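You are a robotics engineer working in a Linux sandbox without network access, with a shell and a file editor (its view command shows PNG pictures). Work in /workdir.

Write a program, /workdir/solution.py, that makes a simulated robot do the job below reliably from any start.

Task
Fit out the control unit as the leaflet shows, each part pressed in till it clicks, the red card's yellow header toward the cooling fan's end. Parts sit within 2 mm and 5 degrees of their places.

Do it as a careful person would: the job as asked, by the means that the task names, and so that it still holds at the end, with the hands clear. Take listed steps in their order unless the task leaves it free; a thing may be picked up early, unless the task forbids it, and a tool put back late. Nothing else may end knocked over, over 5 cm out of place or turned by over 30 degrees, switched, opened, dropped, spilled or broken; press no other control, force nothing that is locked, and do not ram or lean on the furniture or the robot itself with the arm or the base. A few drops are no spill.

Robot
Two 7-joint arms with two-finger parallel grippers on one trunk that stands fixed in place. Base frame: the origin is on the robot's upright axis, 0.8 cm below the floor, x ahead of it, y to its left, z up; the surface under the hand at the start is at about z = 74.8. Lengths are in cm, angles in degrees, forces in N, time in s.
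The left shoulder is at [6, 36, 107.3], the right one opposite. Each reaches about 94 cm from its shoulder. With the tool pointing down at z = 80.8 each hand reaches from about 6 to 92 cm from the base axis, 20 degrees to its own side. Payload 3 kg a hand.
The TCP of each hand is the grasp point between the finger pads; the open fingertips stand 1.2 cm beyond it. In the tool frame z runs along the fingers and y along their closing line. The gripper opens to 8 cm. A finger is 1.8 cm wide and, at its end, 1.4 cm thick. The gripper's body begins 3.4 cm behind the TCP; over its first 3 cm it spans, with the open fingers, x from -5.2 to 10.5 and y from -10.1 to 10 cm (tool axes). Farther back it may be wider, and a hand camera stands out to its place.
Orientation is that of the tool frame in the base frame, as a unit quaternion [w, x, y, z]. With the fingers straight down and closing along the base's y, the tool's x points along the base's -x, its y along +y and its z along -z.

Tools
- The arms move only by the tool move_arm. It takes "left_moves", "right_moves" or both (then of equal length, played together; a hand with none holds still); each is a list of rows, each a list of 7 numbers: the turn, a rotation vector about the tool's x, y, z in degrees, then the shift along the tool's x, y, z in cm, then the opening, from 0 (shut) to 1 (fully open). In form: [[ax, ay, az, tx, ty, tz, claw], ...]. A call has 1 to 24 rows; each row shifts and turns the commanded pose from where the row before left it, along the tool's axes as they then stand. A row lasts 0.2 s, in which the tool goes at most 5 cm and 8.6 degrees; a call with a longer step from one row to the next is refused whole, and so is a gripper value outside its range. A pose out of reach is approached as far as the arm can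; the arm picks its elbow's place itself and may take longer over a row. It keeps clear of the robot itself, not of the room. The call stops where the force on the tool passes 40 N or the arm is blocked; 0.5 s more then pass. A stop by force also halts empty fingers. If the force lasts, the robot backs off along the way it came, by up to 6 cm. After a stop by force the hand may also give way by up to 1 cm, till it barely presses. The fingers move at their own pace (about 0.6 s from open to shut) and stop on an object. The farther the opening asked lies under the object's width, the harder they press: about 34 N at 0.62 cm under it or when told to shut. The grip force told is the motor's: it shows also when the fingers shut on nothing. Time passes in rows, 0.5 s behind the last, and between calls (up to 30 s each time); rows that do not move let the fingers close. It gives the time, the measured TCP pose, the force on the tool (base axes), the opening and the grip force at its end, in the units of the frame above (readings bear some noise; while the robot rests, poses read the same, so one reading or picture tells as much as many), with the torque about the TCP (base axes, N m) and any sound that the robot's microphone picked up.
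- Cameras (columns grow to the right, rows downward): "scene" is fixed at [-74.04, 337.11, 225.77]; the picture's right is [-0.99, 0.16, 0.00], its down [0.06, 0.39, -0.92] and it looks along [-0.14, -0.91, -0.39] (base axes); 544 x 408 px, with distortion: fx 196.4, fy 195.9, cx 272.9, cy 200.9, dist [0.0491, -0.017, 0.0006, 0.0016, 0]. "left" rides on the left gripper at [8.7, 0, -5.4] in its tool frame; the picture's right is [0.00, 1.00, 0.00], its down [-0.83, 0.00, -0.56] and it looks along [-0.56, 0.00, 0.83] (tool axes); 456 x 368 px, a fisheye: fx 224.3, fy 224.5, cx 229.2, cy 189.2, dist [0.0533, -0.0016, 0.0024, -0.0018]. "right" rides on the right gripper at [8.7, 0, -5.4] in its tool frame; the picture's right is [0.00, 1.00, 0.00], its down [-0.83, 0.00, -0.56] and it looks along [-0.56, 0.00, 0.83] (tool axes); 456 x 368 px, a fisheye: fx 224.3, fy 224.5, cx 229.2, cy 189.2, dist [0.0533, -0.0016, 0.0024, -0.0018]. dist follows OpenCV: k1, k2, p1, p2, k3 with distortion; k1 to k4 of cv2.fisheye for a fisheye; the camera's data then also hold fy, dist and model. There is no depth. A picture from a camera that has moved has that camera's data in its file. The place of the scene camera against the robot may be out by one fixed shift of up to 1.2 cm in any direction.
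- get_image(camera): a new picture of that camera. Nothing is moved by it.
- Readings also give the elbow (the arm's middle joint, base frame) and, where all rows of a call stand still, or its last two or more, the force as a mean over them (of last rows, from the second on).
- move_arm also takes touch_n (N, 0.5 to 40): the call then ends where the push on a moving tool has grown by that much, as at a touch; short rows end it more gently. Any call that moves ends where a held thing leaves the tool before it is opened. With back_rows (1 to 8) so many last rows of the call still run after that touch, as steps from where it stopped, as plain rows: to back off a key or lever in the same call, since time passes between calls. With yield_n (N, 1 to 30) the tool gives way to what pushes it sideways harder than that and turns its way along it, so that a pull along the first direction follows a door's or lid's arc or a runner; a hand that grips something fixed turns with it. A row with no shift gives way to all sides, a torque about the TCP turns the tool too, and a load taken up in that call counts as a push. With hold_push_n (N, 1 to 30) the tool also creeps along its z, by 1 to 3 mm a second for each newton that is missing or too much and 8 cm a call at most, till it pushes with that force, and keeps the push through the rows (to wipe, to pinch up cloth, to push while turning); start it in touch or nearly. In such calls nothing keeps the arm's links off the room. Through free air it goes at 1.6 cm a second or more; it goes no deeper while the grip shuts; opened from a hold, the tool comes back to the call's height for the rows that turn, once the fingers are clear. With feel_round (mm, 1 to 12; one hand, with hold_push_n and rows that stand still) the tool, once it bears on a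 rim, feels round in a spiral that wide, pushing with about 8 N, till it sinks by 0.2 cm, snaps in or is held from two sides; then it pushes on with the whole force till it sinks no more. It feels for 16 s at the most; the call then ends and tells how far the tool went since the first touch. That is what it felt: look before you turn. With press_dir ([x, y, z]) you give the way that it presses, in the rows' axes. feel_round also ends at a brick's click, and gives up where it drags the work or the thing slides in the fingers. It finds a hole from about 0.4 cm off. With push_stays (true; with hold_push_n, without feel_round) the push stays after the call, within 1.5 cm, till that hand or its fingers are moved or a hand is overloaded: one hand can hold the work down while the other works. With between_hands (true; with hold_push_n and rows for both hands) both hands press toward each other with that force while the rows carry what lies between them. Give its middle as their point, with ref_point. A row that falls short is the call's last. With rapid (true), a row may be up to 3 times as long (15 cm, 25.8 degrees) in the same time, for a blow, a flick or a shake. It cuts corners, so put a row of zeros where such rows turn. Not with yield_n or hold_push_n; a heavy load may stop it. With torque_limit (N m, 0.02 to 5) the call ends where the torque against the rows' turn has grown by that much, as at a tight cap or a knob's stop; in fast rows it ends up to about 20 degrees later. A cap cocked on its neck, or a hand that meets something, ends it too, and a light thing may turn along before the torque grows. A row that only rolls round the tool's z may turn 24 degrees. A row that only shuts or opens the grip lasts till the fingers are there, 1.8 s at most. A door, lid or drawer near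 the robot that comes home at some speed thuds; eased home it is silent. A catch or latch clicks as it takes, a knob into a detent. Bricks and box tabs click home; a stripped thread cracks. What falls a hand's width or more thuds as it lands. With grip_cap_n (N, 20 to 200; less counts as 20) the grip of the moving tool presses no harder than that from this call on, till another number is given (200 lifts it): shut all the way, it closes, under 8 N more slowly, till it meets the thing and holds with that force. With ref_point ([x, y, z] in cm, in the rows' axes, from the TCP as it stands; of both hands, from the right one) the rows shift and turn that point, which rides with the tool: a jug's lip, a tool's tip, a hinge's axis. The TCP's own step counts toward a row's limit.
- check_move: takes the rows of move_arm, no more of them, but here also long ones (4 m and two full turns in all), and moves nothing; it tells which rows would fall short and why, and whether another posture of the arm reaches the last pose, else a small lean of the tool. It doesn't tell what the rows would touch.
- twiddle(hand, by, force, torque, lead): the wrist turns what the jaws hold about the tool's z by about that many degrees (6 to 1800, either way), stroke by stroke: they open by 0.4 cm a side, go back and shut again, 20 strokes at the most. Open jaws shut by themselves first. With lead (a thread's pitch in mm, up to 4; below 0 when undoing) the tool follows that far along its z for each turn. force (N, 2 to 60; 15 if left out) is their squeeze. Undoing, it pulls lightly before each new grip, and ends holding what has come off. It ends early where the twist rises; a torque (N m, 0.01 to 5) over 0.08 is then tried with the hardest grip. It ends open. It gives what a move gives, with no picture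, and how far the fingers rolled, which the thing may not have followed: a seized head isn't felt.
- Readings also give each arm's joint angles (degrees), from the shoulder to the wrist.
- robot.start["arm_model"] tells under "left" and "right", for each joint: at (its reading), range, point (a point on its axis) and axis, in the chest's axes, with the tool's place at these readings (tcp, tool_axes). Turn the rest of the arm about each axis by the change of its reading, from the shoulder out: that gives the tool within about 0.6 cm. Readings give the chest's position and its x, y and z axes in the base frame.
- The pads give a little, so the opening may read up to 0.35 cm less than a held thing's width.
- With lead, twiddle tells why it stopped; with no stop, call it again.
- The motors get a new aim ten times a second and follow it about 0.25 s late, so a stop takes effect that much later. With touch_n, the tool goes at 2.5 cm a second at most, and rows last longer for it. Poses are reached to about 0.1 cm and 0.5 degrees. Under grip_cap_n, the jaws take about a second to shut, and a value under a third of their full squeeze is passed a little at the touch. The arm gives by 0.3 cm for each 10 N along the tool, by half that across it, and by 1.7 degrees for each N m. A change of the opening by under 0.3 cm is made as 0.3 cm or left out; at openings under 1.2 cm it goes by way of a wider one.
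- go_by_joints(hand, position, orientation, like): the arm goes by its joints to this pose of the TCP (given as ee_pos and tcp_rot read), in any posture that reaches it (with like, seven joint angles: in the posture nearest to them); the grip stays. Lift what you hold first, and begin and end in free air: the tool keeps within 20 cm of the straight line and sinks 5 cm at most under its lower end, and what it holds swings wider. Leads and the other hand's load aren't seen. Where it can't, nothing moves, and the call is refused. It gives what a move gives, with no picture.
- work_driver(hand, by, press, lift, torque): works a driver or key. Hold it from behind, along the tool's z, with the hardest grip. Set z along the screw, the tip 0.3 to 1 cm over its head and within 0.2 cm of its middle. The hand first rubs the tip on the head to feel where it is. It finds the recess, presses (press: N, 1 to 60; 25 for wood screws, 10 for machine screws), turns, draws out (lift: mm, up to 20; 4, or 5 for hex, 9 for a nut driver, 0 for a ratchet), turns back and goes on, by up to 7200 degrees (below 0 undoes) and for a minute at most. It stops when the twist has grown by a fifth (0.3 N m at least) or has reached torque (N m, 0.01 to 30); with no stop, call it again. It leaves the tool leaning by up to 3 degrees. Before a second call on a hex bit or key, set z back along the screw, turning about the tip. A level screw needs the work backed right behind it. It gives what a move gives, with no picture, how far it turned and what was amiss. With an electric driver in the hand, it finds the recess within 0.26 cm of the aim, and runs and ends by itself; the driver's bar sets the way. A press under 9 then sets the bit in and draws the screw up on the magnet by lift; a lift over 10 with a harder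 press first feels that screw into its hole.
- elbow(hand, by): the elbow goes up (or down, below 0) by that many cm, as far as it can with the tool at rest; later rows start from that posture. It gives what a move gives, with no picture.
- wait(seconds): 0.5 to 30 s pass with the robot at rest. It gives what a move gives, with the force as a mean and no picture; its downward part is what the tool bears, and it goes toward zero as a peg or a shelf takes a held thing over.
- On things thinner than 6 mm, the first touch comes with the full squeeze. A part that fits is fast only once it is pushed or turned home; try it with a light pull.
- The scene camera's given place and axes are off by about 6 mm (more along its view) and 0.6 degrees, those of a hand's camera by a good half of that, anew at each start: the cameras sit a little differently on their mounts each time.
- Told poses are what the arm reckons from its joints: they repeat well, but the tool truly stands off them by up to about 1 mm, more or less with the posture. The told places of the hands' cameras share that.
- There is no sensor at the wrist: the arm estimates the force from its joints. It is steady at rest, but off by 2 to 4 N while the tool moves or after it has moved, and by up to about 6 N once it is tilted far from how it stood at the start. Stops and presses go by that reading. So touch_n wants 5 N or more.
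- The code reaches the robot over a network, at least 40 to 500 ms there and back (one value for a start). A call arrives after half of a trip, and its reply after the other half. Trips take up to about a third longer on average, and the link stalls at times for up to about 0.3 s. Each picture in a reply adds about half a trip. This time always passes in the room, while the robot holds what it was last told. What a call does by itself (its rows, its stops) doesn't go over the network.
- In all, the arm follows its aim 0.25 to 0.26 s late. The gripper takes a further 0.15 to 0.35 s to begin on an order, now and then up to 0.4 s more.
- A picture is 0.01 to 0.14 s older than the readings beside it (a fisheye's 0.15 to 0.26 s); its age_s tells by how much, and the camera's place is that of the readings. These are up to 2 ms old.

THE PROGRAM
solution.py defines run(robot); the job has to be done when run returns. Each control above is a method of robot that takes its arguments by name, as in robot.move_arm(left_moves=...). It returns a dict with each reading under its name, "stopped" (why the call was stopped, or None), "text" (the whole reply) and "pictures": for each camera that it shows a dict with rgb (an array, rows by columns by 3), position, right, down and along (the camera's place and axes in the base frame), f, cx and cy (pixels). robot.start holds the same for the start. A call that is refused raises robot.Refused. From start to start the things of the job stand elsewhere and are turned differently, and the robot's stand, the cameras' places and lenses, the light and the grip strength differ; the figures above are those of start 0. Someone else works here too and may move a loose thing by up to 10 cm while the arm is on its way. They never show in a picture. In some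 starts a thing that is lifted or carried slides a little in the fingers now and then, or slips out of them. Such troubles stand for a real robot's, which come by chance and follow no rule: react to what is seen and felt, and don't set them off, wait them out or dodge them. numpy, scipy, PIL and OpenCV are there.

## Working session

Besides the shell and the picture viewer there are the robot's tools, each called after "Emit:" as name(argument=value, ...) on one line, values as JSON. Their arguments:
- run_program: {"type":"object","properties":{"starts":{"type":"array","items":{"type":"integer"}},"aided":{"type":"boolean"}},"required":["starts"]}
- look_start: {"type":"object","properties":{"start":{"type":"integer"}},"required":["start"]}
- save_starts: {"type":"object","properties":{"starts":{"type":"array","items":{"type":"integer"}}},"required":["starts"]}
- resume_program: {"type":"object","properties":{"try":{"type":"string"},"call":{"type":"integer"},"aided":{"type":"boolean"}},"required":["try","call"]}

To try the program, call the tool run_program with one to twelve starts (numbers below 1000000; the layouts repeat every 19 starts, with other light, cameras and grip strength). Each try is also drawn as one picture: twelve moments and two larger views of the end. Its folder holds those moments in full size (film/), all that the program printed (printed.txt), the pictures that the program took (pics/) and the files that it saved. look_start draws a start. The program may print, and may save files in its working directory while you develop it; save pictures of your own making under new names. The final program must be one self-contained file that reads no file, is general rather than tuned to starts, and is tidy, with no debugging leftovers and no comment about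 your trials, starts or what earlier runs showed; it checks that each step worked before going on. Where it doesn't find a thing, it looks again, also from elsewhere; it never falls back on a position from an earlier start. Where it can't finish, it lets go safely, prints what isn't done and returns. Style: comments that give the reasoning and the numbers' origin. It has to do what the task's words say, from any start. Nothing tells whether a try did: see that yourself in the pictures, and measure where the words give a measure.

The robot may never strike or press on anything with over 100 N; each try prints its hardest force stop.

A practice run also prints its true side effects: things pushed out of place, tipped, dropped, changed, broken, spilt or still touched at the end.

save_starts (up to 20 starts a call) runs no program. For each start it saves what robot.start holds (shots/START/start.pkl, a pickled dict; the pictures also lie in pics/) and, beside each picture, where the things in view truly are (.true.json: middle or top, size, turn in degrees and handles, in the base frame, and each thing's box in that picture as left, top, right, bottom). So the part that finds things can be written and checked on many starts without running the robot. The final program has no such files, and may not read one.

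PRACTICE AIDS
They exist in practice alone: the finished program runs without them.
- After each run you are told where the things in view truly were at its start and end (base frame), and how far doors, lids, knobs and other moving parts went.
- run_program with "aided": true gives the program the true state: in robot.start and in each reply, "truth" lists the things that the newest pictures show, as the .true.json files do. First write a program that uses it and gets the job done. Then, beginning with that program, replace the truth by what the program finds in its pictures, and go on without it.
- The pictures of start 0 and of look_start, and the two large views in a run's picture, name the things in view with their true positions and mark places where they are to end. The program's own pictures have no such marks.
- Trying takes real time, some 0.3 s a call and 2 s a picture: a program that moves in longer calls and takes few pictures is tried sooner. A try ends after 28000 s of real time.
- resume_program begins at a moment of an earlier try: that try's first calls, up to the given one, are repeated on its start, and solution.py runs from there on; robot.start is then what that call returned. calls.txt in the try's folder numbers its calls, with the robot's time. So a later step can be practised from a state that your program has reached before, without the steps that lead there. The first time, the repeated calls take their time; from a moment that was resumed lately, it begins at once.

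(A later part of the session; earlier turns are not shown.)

Emit:
run_program(starts=[0,5,6,9], aided=true)

```text
start 0: the program crashed; ended at 623 s after 216 calls; force stops 1, the hardest at 40 N; side effects: cu relay1 is still touched; picture: runs/013_start0/film.png
truly, at the start (base frame, cm): control chassis middle [64.1, 9.9, 77.0], turned 80.0 degrees; plug-in relay middle [62.1, 43.4, 75.9], turned 145.0 degrees; plug-in relay middle [43.1, 30.1, 75.9], turned -9.0 degrees; plug-in relay middle [78.7, 33.2, 75.9], turned 25.0 degrees; cartridge fuse middle [58.2, 33.8, 75.4], turned -115.0 degrees; cartridge fuse middle [62.2, 56.1, 75.4], turned 70.0 degrees; cartridge fuse middle [45.7, 19.9, 75.4], turned 153.0 degrees; three-way terminal block middle [67.8, 33.1, 75.6], turned 45.0 degrees; five-way terminal block middle [46.3, 42.1, 75.6], turned -135.0 degrees; two-way terminal block middle [69.1, 39.6, 75.6], turned -149.0 degrees; four-way terminal block middle [73.9, 46.5, 75.6], turned -107.0 degrees; encoder module middle [69.0, -32.9, 75.6], turned 10.0 degrees; cooling fan middle [46.2, -20.8, 75.6], turned 120.0 degrees; board pillar middle [48.2, 48.2, 75.4], turned 45.0 degrees; board pillar middle [65.2, -16.9, 75.4], turned -136.0 degrees; board pillar middle [73.8, -12.8, 75.4], turned -83.0 degrees
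truly, at the end (base frame, cm): control chassis middle [64.1, 9.9, 77.0], turned 80.0 degrees; plug-in relay middle [50.9, -31.1, 91.4], turned 90.0 degrees; plug-in relay middle [43.1, 30.1, 75.9], turned -9.0 degrees; plug-in relay middle [78.7, 33.2, 75.9], turned 25.0 degrees; cartridge fuse middle [58.2, 33.8, 75.4], turned -115.0 degrees; cartridge fuse middle [62.2, 56.1, 75.4], turned 70.0 degrees; cartridge fuse middle [45.7, 19.9, 75.4], turned 153.0 degrees; three-way terminal block middle [67.8, 33.1, 75.6], turned 45.0 degrees; five-way terminal block middle [46.3, 42.1, 75.6], turned -135.0 degrees; four-way terminal block middle [73.9, 46.5, 75.6], turned -107.0 degrees; cooling fan middle [46.2, -20.8, 75.6], turned 120.0 degrees; board pillar middle [48.2, 48.2, 75.4], turned 45.0 degrees; board pillar middle [65.2, -16.9, 75.4], turned -136.0 degrees; board pillar middle [73.8, -12.8, 75.4], turned -83.0 degrees; board pillar middle [45.8, -4.8, 75.4], turned 84.0 degrees; logic card middle [39.4, -0.1, 75.6], turned -88.0 degrees
[51] STOP stopped in row 1 (left hand): the force on the tool passed its limit at 40 N (the readings are from after the stop); the commanded pose is now the mea
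[77] orange relay: the right hand was stopped on its way up; looking again.
[86] orange relay: the left hand could not take the orange relay over; looking again.
[96] orange relay: the left hand could not take the orange relay over; looking again.
[106] orange relay: the left hand could not take the orange relay over; looking again.
[116] orange relay: the left hand could not take the orange relay over; looking again.
[126] orange relay: the left hand could not take the orange relay over; looking again.
[136] orange relay: the left hand could not take the orange relay over; looking again.
[146] orange relay: the left hand could not take the orange relay over; looking again.
[156] orange relay: the left hand could not take the orange relay over; looking again.
[166] orange relay: the left hand could not take the orange relay over; looking again.
[176] orange relay: the left hand could not take the orange relay over; looking again.
[186] orange relay: the left hand could not take the orange relay over; looking again.
[196] orange relay: the left hand could not take the orange relay over; looking again.
[206] orange relay: the left hand could not take the orange relay over; looking again.
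[206] FAILED orange relay
Traceback (most recent call last):
  File "solution.py", line 1825, in run
    _run(_Rec(robot))
    ~~~~^^^^^^^^^^^^^
  File "solution.py", line 1784, in run
    print("FAILED", seat.kind.name); job.empty_hands(); continue  # DEV
                                     ~~~~~~~~~~~~~~~^^
  File "solution.py", line 1711, in empty_hands
    self.carry_on(self.holder())
    ~~~~~~~~~~~~~^^^^^^^^^^^^^^^
  File "solution.py", line 1702, in carry_on
    hand_over(self.body, route)
    ~~~~~~~~~^^^^^^^^^^^^^^^^^^
  File "solution.py", line 1589, in hand_over
    raise Trouble(f"the {taker.side} hand could not take the {name} over")
<run_path>.Trouble: the left hand could not take the orange relay over

start 5: the program ran to its end; ended at 2116 s after 1084 calls; force stops 0; side effects: none; picture: runs/013_start5/film.png
truly, at the start (base frame, cm): control chassis middle [60.7, 3.1, 76.6], turned -104.0 degrees; plug-in relay middle [48.3, 11.5, 75.6], turned -74.0 degrees; plug-in relay middle [57.9, 42.4, 75.6], turned 162.0 degrees; plug-in relay middle [71.0, 35.2, 75.6], turned -119.0 degrees; cartridge fuse middle [75.1, 22.2, 75.2], turned 50.0 degrees; cartridge fuse middle [81.0, 34.9, 75.2], turned 19.0 degrees; cartridge fuse middle [56.2, 27.4, 75.2], turned 53.0 degrees; three-way terminal block middle [63.2, 28.3, 75.3], turned -127.0 degrees; five-way terminal block middle [77.4, 10.5, 75.3], turned -121.0 degrees; two-way terminal block middle [81.1, 26.1, 75.3], turned 170.0 degrees; four-way terminal block middle [42.7, 3.1, 75.3], turned -164.0 degrees; encoder module middle [70.7, -38.4, 75.3], turned -130.0 degrees; cooling fan middle [43.1, -26.1, 75.4], turned 179.0 degrees; board pillar middle [72.9, -11.3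, 75.2], turned -162.0 degrees; board pillar middle [51.4, 29.2, 75.2], turned 15.0 degrees; board pillar middle [67.6, -17.5, 75.2], turned -144.0 degrees
truly, at the end (base frame, cm): control chassis middle [60.7, 3.0, 76.6], turned -105.0 degrees; plug-in relay middle [67.3, 4.3, 78.1], turned -104.0 degrees; plug-in relay middle [68.4, 8.6, 78.2], turned 76.0 degrees; plug-in relay middle [69.5, 12.8, 78.2], turned 76.0 degrees; cartridge fuse middle [63.8, 14.8, 77.7], turned 76.0 degrees; cartridge fuse middle [62.9, 11.5, 77.6], turned 75.0 degrees; cartridge fuse middle [62.1, 8.3, 77.7], turned 75.0 degrees; three-way terminal block middle [57.0, 15.1, 77.5], turned -105.0 degrees; five-way terminal block middle [55.3, 8.5, 77.5], turned -105.0 degrees; two-way terminal block middle [56.4, -13.5, 75.3], turned 115.0 degrees; four-way terminal block middle [51.9, -4.7, 77.5], turned 75.0 degrees; encoder module middle [66.1, -0.4, 78.3], turned 76.0 degrees; cooling fan middle [63.9, -7.9, 78.9], turned 75.0 degrees; board pillar middle [56.5, -5.9, 77.7], turned -42.0 degrees; board pillar middle [59.7, -6.7, 77.7], turned 166.0 degrees; board pillar middle [58.7, 2.6, 77.7], turned 119.0 degrees
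d pose is now the measured one
[432] red fuse: the red fuse slipped out of the fingers; looking again.
[477] STOP stopped in row 4 (right hand): the held thing left the tool; the commanded pose is now the measured one
[477] red fuse: the red fuse slipped out of the fingers; looking again.
[494] Moving the board pillar to where there is more room.
[494] red fuse: there is no way to move the board pillar; looking again.
[636] board pillar: the right hand was stopped on its way up; looking again.
[687] board pillar: the right hand was stopped on its way up; looking again.
[690] board pillar: there is no way to move the board pillar; looking again.
[737] board pillar: the left hand was stopped on its way up; looking again.
[761] logic card: the left hand was stopped on its way up; looking again.
[795] 3-way terminal block: the right hand was stopped on its way up; looking again.
[824] 5-way terminal block: the left hand was stopped on its way up; looking again.
[848] HEARD thud, thud
[848] STOP stopped (right hand): the held thing left the tool; the commanded pose is now the measured one
[848] 2-way terminal block: the 2-way terminal block slipped out of the fingers; looking again.
[868] 2-way terminal block: there is no way to move the 2-way terminal block; looking again.
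[886] 2-way terminal block: there is no way to move the 2-way terminal block; looking again.
[901] 2-way terminal block: there is no way to move the 2-way terminal block; looking again.
[916] 2-way terminal block: there is no way to move the 2-way terminal block; looking again.
[931] 2-way terminal block: there is no way to move the 2-way terminal block; looking again.
[946] 2-way terminal block: there is no way to move the 2-way terminal block; looking again.
[961] 2-way terminal block: there is no way to move the 2-way terminal block; looking again.
[976] 2-way terminal block: there is no way to move the 2-way terminal block; looking again.
[991] 2-way terminal block: there is no way to move the 2-way terminal block; looking again.
[1006] 2-way terminal block: there is no way to move the 2-way terminal block; looking again.
[1021] 2-way terminal block: there is no way to move the 2-way terminal block; looking again.
[1036] 2-way terminal block: there is no way to move the 2-way terminal block; looking again.
[1051] 2-way terminal block: there is no way to move the 2-way terminal block; looking again.
[1051] FAILED 2-way terminal block
[1084] Not fitted: 2-way terminal block
[1084] cpu 262

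start 6: the program ran to its end; ended at 1265 s after 584 calls; force stops 0; side effects: none; picture: runs/013_start6/film.png
truly, at the start (base frame, cm): control chassis middle [58.3, 1.8, 75.7], turned -99.0 degrees; plug-in relay middle [62.6, 39.7, 74.7], turned 114.0 degrees; plug-in relay middle [65.8, 24.8, 74.7], turned -99.0 degrees; plug-in relay middle [72.3, 20.1, 74.7], turned -97.0 degrees; cartridge fuse middle [78.6, 34.8, 74.2], turned -166.0 degrees; cartridge fuse middle [59.1, 28.4, 74.2], turned 81.0 degrees; cartridge fuse middle [40.3, 16.3, 74.2], turned 21.0 degrees; three-way terminal block middle [66.5, 32.0, 74.4], turned 14.0 degrees; five-way terminal block middle [42.2, -15.2, 74.4], turned -82.0 degrees; two-way terminal block middle [45.5, 38.1, 74.4], turned 139.0 degrees; four-way terminal block middle [50.1, 25.5, 74.4], turned 127.0 degrees; encoder module middle [60.3, -18.5, 74.4], turned -138.0 degrees; cooling fan middle [55.7, -32.0, 74.4], turned -165.0 degrees; board pillar middle [48.9, -17.2, 74.2], turned 61.0 degrees; board pillar middle [36.9, -26.8, 74.2], turned 78.0 degrees; board pillar middle [45.4, 16.0, 74.2], turned -123.0 degrees
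truly, at the end (base frame, cm): control chassis middle [58.3, 1.8, 75.7], turned -99.0 degrees; plug-in relay middle [66.5, 13.1, 77.4], turned 81.0 degrees; plug-in relay middle [65.8, 8.5, 77.4], turned 82.0 degrees; plug-in relay middle [65.1, 3.9, 77.3], turned 82.0 degrees; cartridge fuse middle [60.3, 14.6, 76.8], turned 82.0 degrees; cartridge fuse middle [59.7, 11.1, 76.8], turned 82.0 degrees; cartridge fuse middle [59.2, 7.5, 76.8], turned -99.0 degrees; three-way terminal block middle [53.1, 14.2, 76.7], turned -99.0 degrees; five-way terminal block middle [52.0, 7.0, 76.7], turned 81.0 degrees; two-way terminal block middle [51.4, -3.5, 76.0], turned -102.0 degrees; four-way terminal block middle [49.8, -7.3, 76.7], turned -99.0 degrees; encoder module middle [64.3, -1.1, 77.6], turned -98.0 degrees; cooling fan middle [62.9, -9.3, 78.2], turned 81.0 degrees; board pillar middle [56.2, 1.1, 76.9], turned 141.0 degrees; board pillar middle [58.3, -8.6, 76.9], turned 172.0 degrees; board pillar middle [54.8, -8.1, 76.9], turned 142.0 degrees
[104] blue relay: the right hand was stopped on its way up; looking again.
[138] orange relay: the right hand was stopped on its way up; looking again.
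[350] board pillar: the right hand was stopped on its way up; looking again.
[386] board pillar: the right hand was stopped on its way up; looking again.
[418] board pillar: the right hand was stopped on its way up; looking again.
[438] logic card: the right hand was stopped on its way up; looking again.
[452] REFUSED go_by_joints it found no way there; nothing moved
[473] 3-way terminal block: the right hand was stopped on its way up; looking again.
[489] REFUSED go_by_joints it found no way there; nothing moved
[510] 5-way terminal block: the right hand was stopped on its way up; looking again.
[533] STOP stopped in row 17 (right hand): the held thing left the tool; the commanded pose is now the measured one
[533] 2-way terminal block: the 2-way terminal block slipped out of the fingers; looking again.
[549] 2-way terminal block: no 2-way terminal block is in sight; looking again.
[549] FAILED 2-way terminal block
[580] 4-way terminal block: the right hand was stopped on its way up; looking again.
[584] Not fitted: 2-way terminal block
[584] cpu 50

start 9: the program ran to its end; ended at 1476 s after 677 calls; force stops 0; side effects: none; picture: runs/013_start9/film.png
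truly, at the start (base frame, cm): control chassis middle [59.7, -4.3, 76.9], turned 81.0 degrees; plug-in relay middle [82.1, 23.4, 76.0], turned 144.0 degrees; plug-in relay middle [73.1, 34.6, 76.0], turned 3.0 degrees; plug-in relay middle [74.9, 14.9, 76.0], turned 167.0 degrees; cartridge fuse middle [41.9, 17.7, 75.6], turned 137.0 degrees; cartridge fuse middle [39.4, 12.7, 75.6], turned -68.0 degrees; cartridge fuse middle [67.0, 18.6, 75.6], turned 32.0 degrees; three-way terminal block middle [47.4, -0.9, 75.7], turned -170.0 degrees; five-way terminal block middle [38.9, -5.6, 75.7], turned -164.0 degrees; two-way terminal block middle [58.4, 30.8, 75.7], turned 78.0 degrees; four-way terminal block middle [61.5, 20.4, 75.7], turned 101.0 degrees; encoder module middle [43.1, -21.8, 75.7], turned -2.0 degrees; cooling fan middle [33.1, -27.5, 75.7], turned -100.0 degrees; board pillar middle [37.4, -16.5, 75.6], turned -3.0 degrees; board pillar middle [48.9, -24.8, 75.6], turned 91.0 degrees; board pillar middle [69.3, -42.1, 75.6], turned -63.0 degrees
truly, at the end (base frame, cm): control chassis middle [59.5, -4.2, 76.9], turned 81.0 degrees; plug-in relay middle [52.0, -14.4, 78.4], turned 81.0 degrees; plug-in relay middle [52.7, -10.2, 78.4], turned 81.0 degrees; plug-in relay middle [53.3, -6.1, 78.4], turned 81.0 degrees; cartridge fuse middle [57.7, -15.8, 77.9], turned -99.0 degrees; cartridge fuse middle [58.2, -12.6, 77.9], turned -100.0 degrees; cartridge fuse middle [58.7, -9.3, 77.9], turned 82.0 degrees; three-way terminal block middle [64.2, -15.4, 77.8], turned 80.0 degrees; five-way terminal block middle [65.3, -8.9, 77.8], turned 81.0 degrees; two-way terminal block middle [66.3, -2.4, 77.8], turned 81.0 degrees; four-way terminal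 block middle [67.4, 4.0, 77.8], turned 81.0 degrees; encoder module middle [54.1, -1.4, 78.6], turned 81.0 degrees; cooling fan middle [55.5, 6.0, 79.1], turned -9.0 degrees; board pillar middle [61.5, -3.6, 78.0], turned -40.0 degrees; board pillar middle [58.3, -3.1, 78.0], turned -9.0 degrees; board pillar middle [59.7, 5.3, 78.0], turned -9.0 degrees
[53] orange relay: the fingers missed the orange relay; looking again.
[108] orange relay: the right hand was stopped on its way up; looking again.
[120] STOP stopped in row 12 (left hand): the held thing left the tool; the commanded pose is now the measured one
[120] blue relay: the blue relay slipped out of the fingers; looking again.
[186] REFUSED go_by_joints it found no way there; nothing moved
[402] board pillar: the left hand was stopped on its way up; looking again.
[506] board pillar: the right hand was stopped on its way up; looking again.
[519] STOP stopped in row 19 (right hand): the held thing left the tool; the commanded pose is now the measured one
[519] logic card: the logic card slipped out of the fingers; looking again.
[534] logic card: no logic card is in sight; looking again.
[534] FAILED logic card
[642] 2-way terminal block: the right hand was stopped on its way up; looking again.
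[671] 4-way terminal block: the right hand was stopped on its way up; looking again.
[677] Not fitted: logic card
[677] cpu 88
```

```bash
cd /workdir && wc -l src/*.py && cat src/10_geometry.py src/20_kit.py src/30_arm.py
```

```text
  157 src/10_geometry.py
  115 src/20_kit.py
  211 src/30_arm.py
  109 src/40_view.py
  137 src/45_edges.py
   81 src/50_bench.py
  135 src/55_things.py
   53 src/57_marks.py
   77 src/60_scene.py
   94 src/70_travel.py
  128 src/75_look.py
  199 src/80_plan.py
  166 src/85_handle.py
  127 src/90_job.py
 1789 total
"""Fit out the control unit as its leaflet shows.

The hand cameras find the board and are calibrated on it. Then each part, in
the leaflet's order, is looked at from close by, picked up, turned upright by
passing it from hand to hand (the hand is too bulky to tip by 90 degrees next
to the bench), lined up with its socket by sight and pressed in till it clicks.

Lengths are in cm, angles in degrees, forces in N; poses are 4 x 4 matrices.
"""
import itertools
from copy import copy
from dataclasses import dataclass, replace
from functools import cached_property, partial

import cv2
import numpy as np
from scipy.ndimage import gaussian_filter1d
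from scipy.optimize import least_squares
from scipy.spatial.transform import Rotation


class Trouble(Exception):
    """A step did not work out; the caller may look again and repeat it."""


class Slip(Trouble):
    """A part fell out of the fingers at this point."""

    def __init__(self, kind, point):
        super().__init__(f"the {kind.name} slipped out of the fingers")
        self.kind, self.point = kind, point


# ------------------------------------------------------------------ geometry

X, Y, Z = np.eye(3)
CORNERS = np.array(list(itertools.product((-1.0, 1.0), repeat=3)))


def unit(v):
    v = np.asarray(v, float)
    return v / (np.linalg.norm(v, axis=-1, keepdims=True) + 1e-12)


def shift(*offset):
    T = np.eye(4)
    T[:3, 3] = np.ravel(offset)
    return T


def turn(rotation_vector):
    T = np.eye(4)
    T[:3, :3] = Rotation.from_rotvec(rotation_vector, degrees=True).as_matrix()
    return T


def frame(x, z, origin=(0, 0, 0)):
    """The pose with this z axis whose x axis lies as near to x as it can."""
    T = shift(origin)
    T[:3, 2] = unit(z)
    T[:3, 1] = unit(np.cross(z, x))
    T[:3, 0] = np.cross(T[:3, 1], T[:3, 2])
    return T


def nudge(step):
    """The pose for a shift (first three numbers) and a rotation vector."""
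    return shift(step[:3]) @ turn(step[3:])


def raised(T, by):
    return shift(0, 0, by) @ T


def inverse(T):
    return np.linalg.inv(T)


def place(T, points):
    return np.asarray(points, float) @ T[:3, :3].T + T[:3, 3]


def difference(A, B):
    """Shift and rotation vector that lead from pose A to pose B, in A's axes."""
    D = inverse(A) @ B
    return np.r_[D[:3, 3], Rotation.from_matrix(D[:3, :3]).as_rotvec(degrees=True)]


def distance(A, B):
    """How far apart two poses are, in cm and in degrees."""
    return np.linalg.norm(difference(A, B).reshape(2, 3), axis=1)


class Boxes:
    """A set of oriented boxes: poses (..., n, 4, 4) and half sizes (n, 3)."""

    def __init__(self, poses=(), halves=()):
        self.halves = np.asarray(halves, float).reshape(-1, 3)
        self.poses = np.asarray(poses, float) if len(self.halves) else np.zeros((0, 4, 4))

    @classmethod
    def spanning(cls, ranges):
        """Boxes from rows of (x0, x1, y0, y1, z0, z1)."""
        r = np.asarray(ranges, float).reshape(-1, 3, 2)
        return cls([shift(c) for c in r.mean(2)], abs(r[..., 1] - r[..., 0]) / 2)

    def __getitem__(self, which):
        return Boxes(self.poses[which], self.halves[which])

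    def __add__(self, other):
        return Boxes(np.concatenate([self.poses, other.poses], -3), np.vstack([self.halves, other.halves]))

    def at(self, T):
        """The boxes carried to a pose, or to each of a stack of poses."""
        return Boxes(np.asarray(T)[..., None, :, :] @ self.poses, self.halves)

    def grown(self, by):
        return Boxes(self.poses, self.halves + np.asarray(by, float).reshape(-1, 1))

    def lowest(self):
        return (self.poses[..., 2, 3] - (abs(self.poses[..., 2, :3]) * self.halves).sum(-1)).min(-1)

    def hide(self, eye, points):
        """Which of the points lie behind or in a box, as seen from the eye."""
        R, centres = self.poses[:, :3, :3], self.poses[:, :3, 3]
        start = np.einsum("bi,bij->bj", eye - centres, R)[:, None]
        way = (points - eye) @ R
        way[abs(way) < 1e-9] = 1e-9
        a, b = (-self.halves[:, None] - start) / way, (self.halves[:, None] - start) / way
        enter, leave = np.minimum(a, b).max(2), np.maximum(a, b).min(2)
        return ((enter < leave) & (enter < 1) & (leave > 0)).any(0)

    def gap(self, other, enough=3.0):
        """The least distance to the other boxes for each pose of the stack (negative: overlap).

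        The separating axis test gives a lower bound, which errs on the safe side.
        """
        A = self.poses.reshape(-1, len(self.halves), 4, 4)
        out = np.full(len(A), float(enough))
        # Pairs that are far apart even with a ball round our box need no closer test.
        local = np.einsum("nabi,bij->nabj", A[:, :, None, :3, 3] - other.poses[:, :3, 3], other.poses[:, :3, :3])
        apart = np.linalg.norm(np.maximum(abs(local) - other.halves, 0), axis=-1)
        n, a, b = np.nonzero(apart - np.linalg.norm(self.halves, axis=1)[:, None] < enough)
        R = other.poses[b, :3, :3].transpose(0, 2, 1) @ A[n, a, :3, :3]
        t, M, hb, ha = local[n, a, b], abs(R), other.halves[b], self.halves[a]
        faces_b = abs(t) - hb - np.einsum("nij,nj->ni", M, ha)
        faces_a = abs(np.einsum("ni,nij->nj", t, R)) - ha - np.einsum("ni,nij->nj", hb, M)
        i, k = [1, 2, 0], [2, 0, 1]
        edges = (abs(t[:, k, None] * R[:, i] - t[:, i, None] * R[:, k])
                 - hb[:, i, None] * M[:, k] - hb[:, k, None] * M[:, i]
                 - ha[:, None, i] * M[:, :, k] - ha[:, None, k] * M[:, :, i])
        sine = np.sqrt(np.maximum(1 - R * R, 1e-12))
        edges = np.where(sine > 0.05, edges / sine, -np.inf).reshape(-1, 9)
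        np.minimum.at(out, n, np.hstack([faces_a, faces_b, edges]).max(1))
        return out.reshape(self.poses.shape[:-3])


# ------------------------------------------------------------------- the kit
# The figures are the kit's proportions, measured in close hand camera pictures
# and given for a chassis 30 cm long. The whole kit shares one scale, which is
# measured on the board at each run.
# Board frame: origin in the middle of the circuit board's top, x toward the
# fan's end, y toward the relays. Part frame: origin in the middle of the body,
# axes as the board's when the part is fitted.

BOARD_HEIGHT = 1.6  # the circuit board's top over the bench


@dataclass(frozen=True)
class Solid:
    """An upright block or cylinder of one colour."""
    colour: str
    middle: tuple
    size: tuple
    round: bool = False
    bevel: float = 0.0  # the radius of its edges

    def vertices(self, scale):
        unit_shape = CORNERS
        if self.round:
            unit_shape = np.array([(np.cos(a), np.sin(a), z) for a in np.arange(20) * np.pi / 10 for z in (-1, 1)])
        return scale * (unit_shape * self.size / 2 + self.middle)


def boxes_of(solids, scale):
    return Boxes([shift(scale * np.array(s.middle)) for s in solids], [scale / 2 * np.array(s.size) for s in solids])


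@dataclass(frozen=True)
class Kind:
    name: str
    colour: str
    size: tuple
    turns: int = 2       # in so many ways round its z axis does it fit
    extras: tuple = ()   # further solids on the body
    hold: float = 1.15   # how far the fingertips may reach down from its top and still clear the socket
    ways: int = 0        # wire entries of a terminal block

    @property
    def solids(self):
        return (Solid(self.colour, (0, 0, 0), self.size, self.turns > 4, 0.12),) + self.extras

    @property
    def outlined(self):
        """The solids whose outlines stand out from what lies behind them."""
        return self.solids[1:2] if self is CARD else self.solids[:1] if self is FAN else self.solids


RELAY, FUSE = (2.1, 2.8, 3.6), (1.2, 2.6, 2.6)
ORANGE_RELAY = Kind("orange relay", "orange", RELAY)
BLUE_RELAY = Kind("blue relay", "blue", RELAY)
ENCODER = Kind("encoder module", "white", (1.5, 4.2, 4.0))
FAN = Kind("cooling fan", "black", (4.0, 4.0, 1.6), 4, (Solid("white", (0, 0, 0.8), (1.25, 1.25, 0.02), True),), 0.85)
YELLOW_FUSE = Kind("yellow fuse", "yellow", FUSE)
RED_FUSE = Kind("red fuse", "red", FUSE)
BLUE_FUSE = Kind("blue fuse", "blue", FUSE)
PILLAR = Kind("board pillar", "white", (1.2, 1.2, 2.4), 12, (Solid("white", (0, 0, 1.53), (0.45, 0.45, 0.66), True),))
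# The card's "body" is its shield can, by which it is held.
CARD = Kind("logic card", "white", (2.8, 2.8, 1.2), 1,
            (Solid("red", (0, 0, -0.73), (11.0, 5.2, 0.26)), Solid("yellow", (3.0, 0, -0.15), (0.9, 4.0, 0.9))), 0.95)
BLOCKS = {n: Kind(f"{n}-way terminal block", "green", (0.762 * n + 0.2, 1.5, 2.4), ways=n) for n in (2, 3, 4, 5)}
KINDS = (ORANGE_RELAY, BLUE_RELAY, ENCODER, FAN, YELLOW_FUSE, RED_FUSE, BLUE_FUSE, PILLAR, CARD, *BLOCKS.values())


@dataclass(frozen=True)
class Seat:
    kind: Kind
    x: float
    y: float
    floor: float  # height of the body's underside when the part is home
    entry: float  # how much higher it stands when it bears on the rim, stud or pins


STUDS = ((1, 1.5), (10, 1.5), (1, -1.9), (10, -1.9))
# Steps 2 to 8 of the leaflet (step 1 is the bare board). The print beside each
# socket agrees: 24 V is orange, 220 V blue; 20 A is yellow, 10 A red, 15 A blue.
STEPS = (
    (Seat(ORANGE_RELAY, -12, 6.2, 0.2, 0.8), Seat(BLUE_RELAY, -7.5, 6.2, 0.2, 0.8), Seat(ORANGE_RELAY, -3, 6.2, 0.2, 0.8)),
    (Seat(ENCODER, 2, 6.2, 0.2, 0.8),),
    (Seat(FAN, 10, 6.0, 2.0, 0.5),),
    (Seat(YELLOW_FUSE, -12.5, 0, 0.2, 0.8), Seat(RED_FUSE, -9, 0, 0.2, 0.8), Seat(BLUE_FUSE, -5.5, 0, 0.2, 0.8)),
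    tuple(Seat(PILLAR, x, y, 0.0, 0.7) for x, y in STUDS),
    (Seat(CARD, 5.5, -0.2, 2.66, 0.7),),
    tuple(Seat(BLOCKS[n], x, -6.8, 0.2, 0.8) for n, x in ((3, -11), (5, -4), (2, 3), (4, 10))),
)
SEATS = sum(STEPS, ())


def socket_of(seat):
    """A socket is its part's outline plus a wall and some play on each side; the fan's is the heat sink."""
    wall, height = (0.37, 2.43) if seat.kind is FAN else (0.375, 0.99) if seat.kind.ways else (0.325, 0.93)
    size = (seat.kind.size[0] + 2 * wall, seat.kind.size[1] + 2 * wall, height)
    return Solid("header" if seat.kind.ways else "socket", (seat.x, seat.y, height / 2), size)


SOCKETS = tuple(socket_of(seat) for seat in SEATS if seat.kind not in (PILLAR, CARD))
CAPACITORS = tuple(Solid("white", (5.5, y, 0.6), (0.9, 0.9, 1.2), True) for y in (4.6, 7.2))
CHASSIS = Solid("white", (0, 0, -BOARD_HEIGHT / 2), (30, 19, BOARD_HEIGHT))
CIRCUIT_BOARD = Solid("circuit board", (0, 0, -0.04), (29, 18, 0))
# What shows clearly of the board: the black sockets whole, of the green ones the bright rim, and its own edge.
LANDMARKS = (CIRCUIT_BOARD, *(s if s.colour == "socket" else Solid(s.colour, (*s.middle[:2], s.size[2]), (*s.size[:2], 0))
                              for s in SOCKETS))


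def seated_pose(seat, scale):
    return shift(scale * np.array([seat.x, seat.y, seat.floor + seat.kind.size[2] / 2]))


def symmetries(kind):
    return [turn(Z * 360 * i / kind.turns) for i in range(kind.turns)]


# ------------------------------------------------------------------ the arms

FINGERTIP = 1.2    # beyond the TCP
PAD = 0.9          # half a finger's width
CAMERA = frame(Y, (-0.5627, 0, 0.8266), (8.7, 0, -5.4))  # in the tool frame, as the robot's data sheet gives it
TOOL_DOWN = frame(-X, -Z)
PARKED = (32, 54, 104)  # where an idle hand waits: high up and off to its own side
# Elbow up and wrist unbent: the middle of the arms' room to move.
RELAXED = np.array([0, 0, 0, 120, 0, 60, -45.0])


def hand_boxes(opening):
    """The hand in its tool frame: the data sheet's extents, split up as the other hand's camera shows them."""
    half = opening / 2
    fingers = [(-w, w, side * (half + inner), side * (half + outer), z0, z1) for side in (-1, 1)
               for w, inner, outer, z0, z1 in ((PAD, 0, 1.4, -0.5, FINGERTIP), (1.0, 0.7, 2.0, -1.4, -0.5),
                                               (1.1, 1.1, 2.7, -3.4, -1.4))]
    return Boxes.spanning(fingers + [
        (-2.3, 2.3, -10.1, 10.1, -5.5, -3.4), (-3.2, 3.2, -10.1, 10.1, -11, -5.5),  # body
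        (-5.3, -2.5, -2.2, 2.2, -9, -4.2), (3.0, 11.0, -1.6, 1.6, -9.5, -4.6),      # box on its back, camera
        (-5.5, 5.5, -5.5, 5.5, -28, -11)])                                          # wrist


def padded_hand(opening):
    """The hand with a margin: small at the fingers, which have to come close to things."""
    return hand_boxes(opening).grown([0.04] * 6 + [0.35] * 5)


class Kinematics:
    """One arm's forward and inverse kinematics, for stacks of postures."""

    def __init__(self, start, side):
        model = start["arm_model"][side]
        chest = frame(start["chest axes"][0], start["chest axes"][2], start["chest position"])
        self.zero = np.array(model["at"], float)
        self.low, self.high = np.array(model["range"], float).T
        self.points = place(chest, model["point"])
        self.axes = unit(model["axis"]) @ chest[:3, :3].T
        self.tool = chest @ frame(model["tool_axes"][0], model["tool_axes"][2], model["tcp"])
        self.cross = np.array([np.cross(np.eye(3), axis) for axis in self.axes])

    def forward(self, joints):
        """Tool poses, and a point on and the direction of each joint's axis."""
        angles = np.radians(np.atleast_2d(joints) - self.zero)[..., None, None]
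        T = np.tile(np.eye(4), (len(angles), 1, 1))
        points, axes = [], []
        for j, K in enumerate(self.cross):
            points.append(T[:, :3, :3] @ self.points[j] + T[:, :3, 3])
            axes.append(T[:, :3, :3] @ self.axes[j])
            T[:, :3, :3] = T[:, :3, :3] @ (np.eye(3) + np.sin(angles[:, j]) * K + (1 - np.cos(angles[:, j])) * K @ K)
            T[:, :3, 3] = points[-1] - T[:, :3, :3] @ self.points[j]
        return T @ self.tool, np.stack(points, 1), np.stack(axes, 1)

    def follow(self, poses, joints, relax=False, rounds=30):
        """Damped least squares from these postures to the poses; gives postures and whether they get there."""
        joints = np.array(np.broadcast_to(joints, (len(poses), 7)), float)
        lever = 30.0  # cm that weigh as much as a radian
        for i in range(rounds):
            T, points, axes = self.forward(joints)
            error = np.hstack([(poses[:, :3, 3] - T[:, :3, 3]) / lever,
                               Rotation.from_matrix(poses[:, :3, :3] @ T[:, :3, :3].transpose(0, 2, 1)).as_rotvec()])
            J = np.concatenate([np.cross(axes, T[:, None, :3, 3] - points) / lever, axes], 2)
            drift = np.zeros_like(joints)
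            if relax and i < rounds - 12:
                drift = np.radians(0.15 * (RELAXED - joints) * [1, 1, 1, 1, 1, 1, 0]
                                   + 0.6 * (np.clip(joints, self.low + 25, self.high - 25) - joints))
            missing = error - np.einsum("nji,nj->ni", J, drift)
            step = drift + (J @ np.linalg.solve(J.transpose(0, 2, 1) @ J + 1e-3 * np.eye(6), missing[..., None]))[..., 0]
            step /= np.maximum(1, 2 * abs(step).max(1, keepdims=True))
            joints = np.clip(joints + np.degrees(step), self.low + 2, self.high - 2)
        return joints, np.linalg.norm(error, axis=1) * lever < 0.05

    def strain(self, joints):
        """A cost for postures near a joint's stop, a stretched elbow or an elbow swung far aside."""
        room = np.minimum(joints - self.low, self.high - joints)
        return (np.maximum(1 - room / 20, 0).sum(-1) * 2 + np.maximum(1 - (joints[..., 3] - 35) / 25, 0) * 2
                + np.maximum(abs(joints[..., 2]) - 40, 0) / 20)

    def solve(self, poses):
        """The easiest posture for each pose and its strain, which is infinite where there is none."""
        seeds = RELAXED + np.outer((-110, 0, 110), np.eye(7)[6])
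        joints, reached = self.follow(np.repeat(poses, 3, 0), np.tile(seeds, (len(poses), 1)), True, 45)
        # The elbow is straight at about 27 degrees; the arm needs a few degrees of room at every joint.
        reached &= (joints[:, 3] > 38) & (np.minimum(joints - self.low, self.high - joints).min(1) > 5)
        strain = np.where(reached, self.strain(joints), np.inf).reshape(-1, 3)
        best = strain.argmin(1)
        return joints.reshape(-1, 3, 7)[np.arange(len(poses)), best], strain.min(1)


class Arm:
    """One arm with its gripper and camera. All calls to the robot go through here."""

    def __init__(self, link, side):
        self.link, self.side = link, side
        self.sign = 1 if side == "left" else -1
        self.kinematics = Kinematics(link.robot.start, side)
        self.claw = 1.0
        self.aim = self.pose           # the commanded pose, from which rows count
        self.told_mount = inverse(self.pose) @ told_pose(link.robot.start["pictures"][side])
        self.mount = np.zeros(6)       # the camera's true place against its told one
        self.palette = None
        self.load = None               # the Thing in the fingers, its pose in the tool frame

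    def reading(self, name):
        return self.link.reply[f"{self.side}_{name}"]

    @property
    def pose(self):
        w, x, y, z = self.reading("tcp_rot")
        T = shift(self.reading("ee_pos"))
        T[:3, :3] = Rotation.from_quat([x, y, z, w]).as_matrix()
        return T

    @property
    def joints(self):
        return np.array(self.reading("joint angles"), float)

    @property
    def opening(self):
        return self.reading("opening")

    def boxes(self):
        """The hand with what it holds, in the tool frame."""
        hand = padded_hand(max(self.opening, 8 * self.claw))
        return hand + self.load.boxes.at(self.load.pose) if self.load else hand

    def rows(self, start, goal, step=4.8, count=1):
        """Rows for a straight move; a row may go 5 cm and 8.6 degrees."""
        way = difference(start, goal)
        count = int(max(count, np.ceil(np.linalg.norm(way[:3]) / step), np.ceil(np.linalg.norm(way[3:]) / 8.3)))
        return [[float(v) for v in (*way[3:] / count, *way[:3] @ turn(way[3:] * i / count)[:3, :3] / count, self.claw)]
                for i in range(count)]

    def check_load(self):
        if self.load and self.opening < 0.6:  # the thinnest part measures 1.1 cm
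            lost, self.load = self.load, None
            raise Slip(lost.kind, place(self.pose, lost.pose[:3, 3]))

    def arrive(self, goal):
        """Note the new commanded pose; after a stop it lies where the tool got to."""
        off = distance(goal, self.pose)
        exact = not self.link.reply["stopped"] and off[0] < 0.3 and off[1] < 1.2
        self.aim = goal if exact else self.pose
        self.check_load()
        return not self.link.reply["stopped"] and off[0] < 0.5 and off[1] < 2.5

    def trace(self, poses, step=4.8, **options):
        """Move in straight lines through these poses; tells whether the tool got to the last."""
        rows = [row for a, b in zip([self.aim, *poses], poses) for row in self.rows(a, b, step)]
        for i in range(0, len(rows), 24):
            if self.link.call("move_arm", **{self.side + "_moves": rows[i:i + 24]}, **options)["stopped"]:
                break
        return self.arrive(poses[-1])

    def move(self, goal, step=4.8, **options):
        return self.trace([goal], step, **options)

    def stay(self, rows=1, **options):
        """Rows that stand still: for the fingers to move or the tool to press."""
        self.link.call("move_arm", **{self.side + "_moves": [[0.0] * 6 + [self.claw]] * rows}, **options)
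        self.arrive(self.pose if options else self.aim)

    def grip(self, opening):
        claw = float(np.clip(opening / 8, 0, 1))
        if claw != self.claw:
            self.claw = claw
            self.stay()

    def swing(self, goal, joints):
        """Go by the joints to this pose and posture; tells whether the tool got there."""
        x, y, z, w = Rotation.from_matrix(goal[:3, :3]).as_quat().tolist()
        try:
            self.link.call("go_by_joints", hand=self.side, position=goal[:3, 3].tolist(), orientation=[w, x, y, z],
                           like=joints.tolist())
        except self.link.robot.Refused:
            return False
        return self.arrive(goal)

    def look(self):
        return View(self.link.robot.get_image(camera=self.side)["pictures"][self.side], self)


class Link:
    """Keeps the robot's latest readings and counts the clicks it has heard."""

    def __init__(self, robot):
        self.robot, self.reply, self.clicks = robot, robot.start, 0

    def call(self, control, **arguments):
        self.reply = getattr(self.robot, control)(**arguments)
        sound = str(self.reply.get("heard") or "")
        self.clicks += "snap" in sound or "click" in sound
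        return self.reply


def move_together(goals):
    """Move both arms at once in straight lines; goals maps each arm to its pose."""
    count = max(len(arm.rows(arm.aim, goal)) for arm, goal in goals.items())
    rows = {arm.side + "_moves": arm.rows(arm.aim, goal, count=count) for arm, goal in goals.items()}
    link = next(iter(goals)).link
    for i in range(0, count, 24):
        if link.call("move_arm", **{name: r[i:i + 24] for name, r in rows.items()})["stopped"]:
            break
    return all([arm.arrive(goal) for arm, goal in goals.items()])


def tool_for_camera(eye, tilt, heading):
    """The tool pose that puts the camera at the eye, looking so far off the vertical toward this heading."""
    return shift(eye) @ turn(Z * heading) @ turn(-Y * tilt) @ frame(Y, -Z) @ inverse(CAMERA)
```

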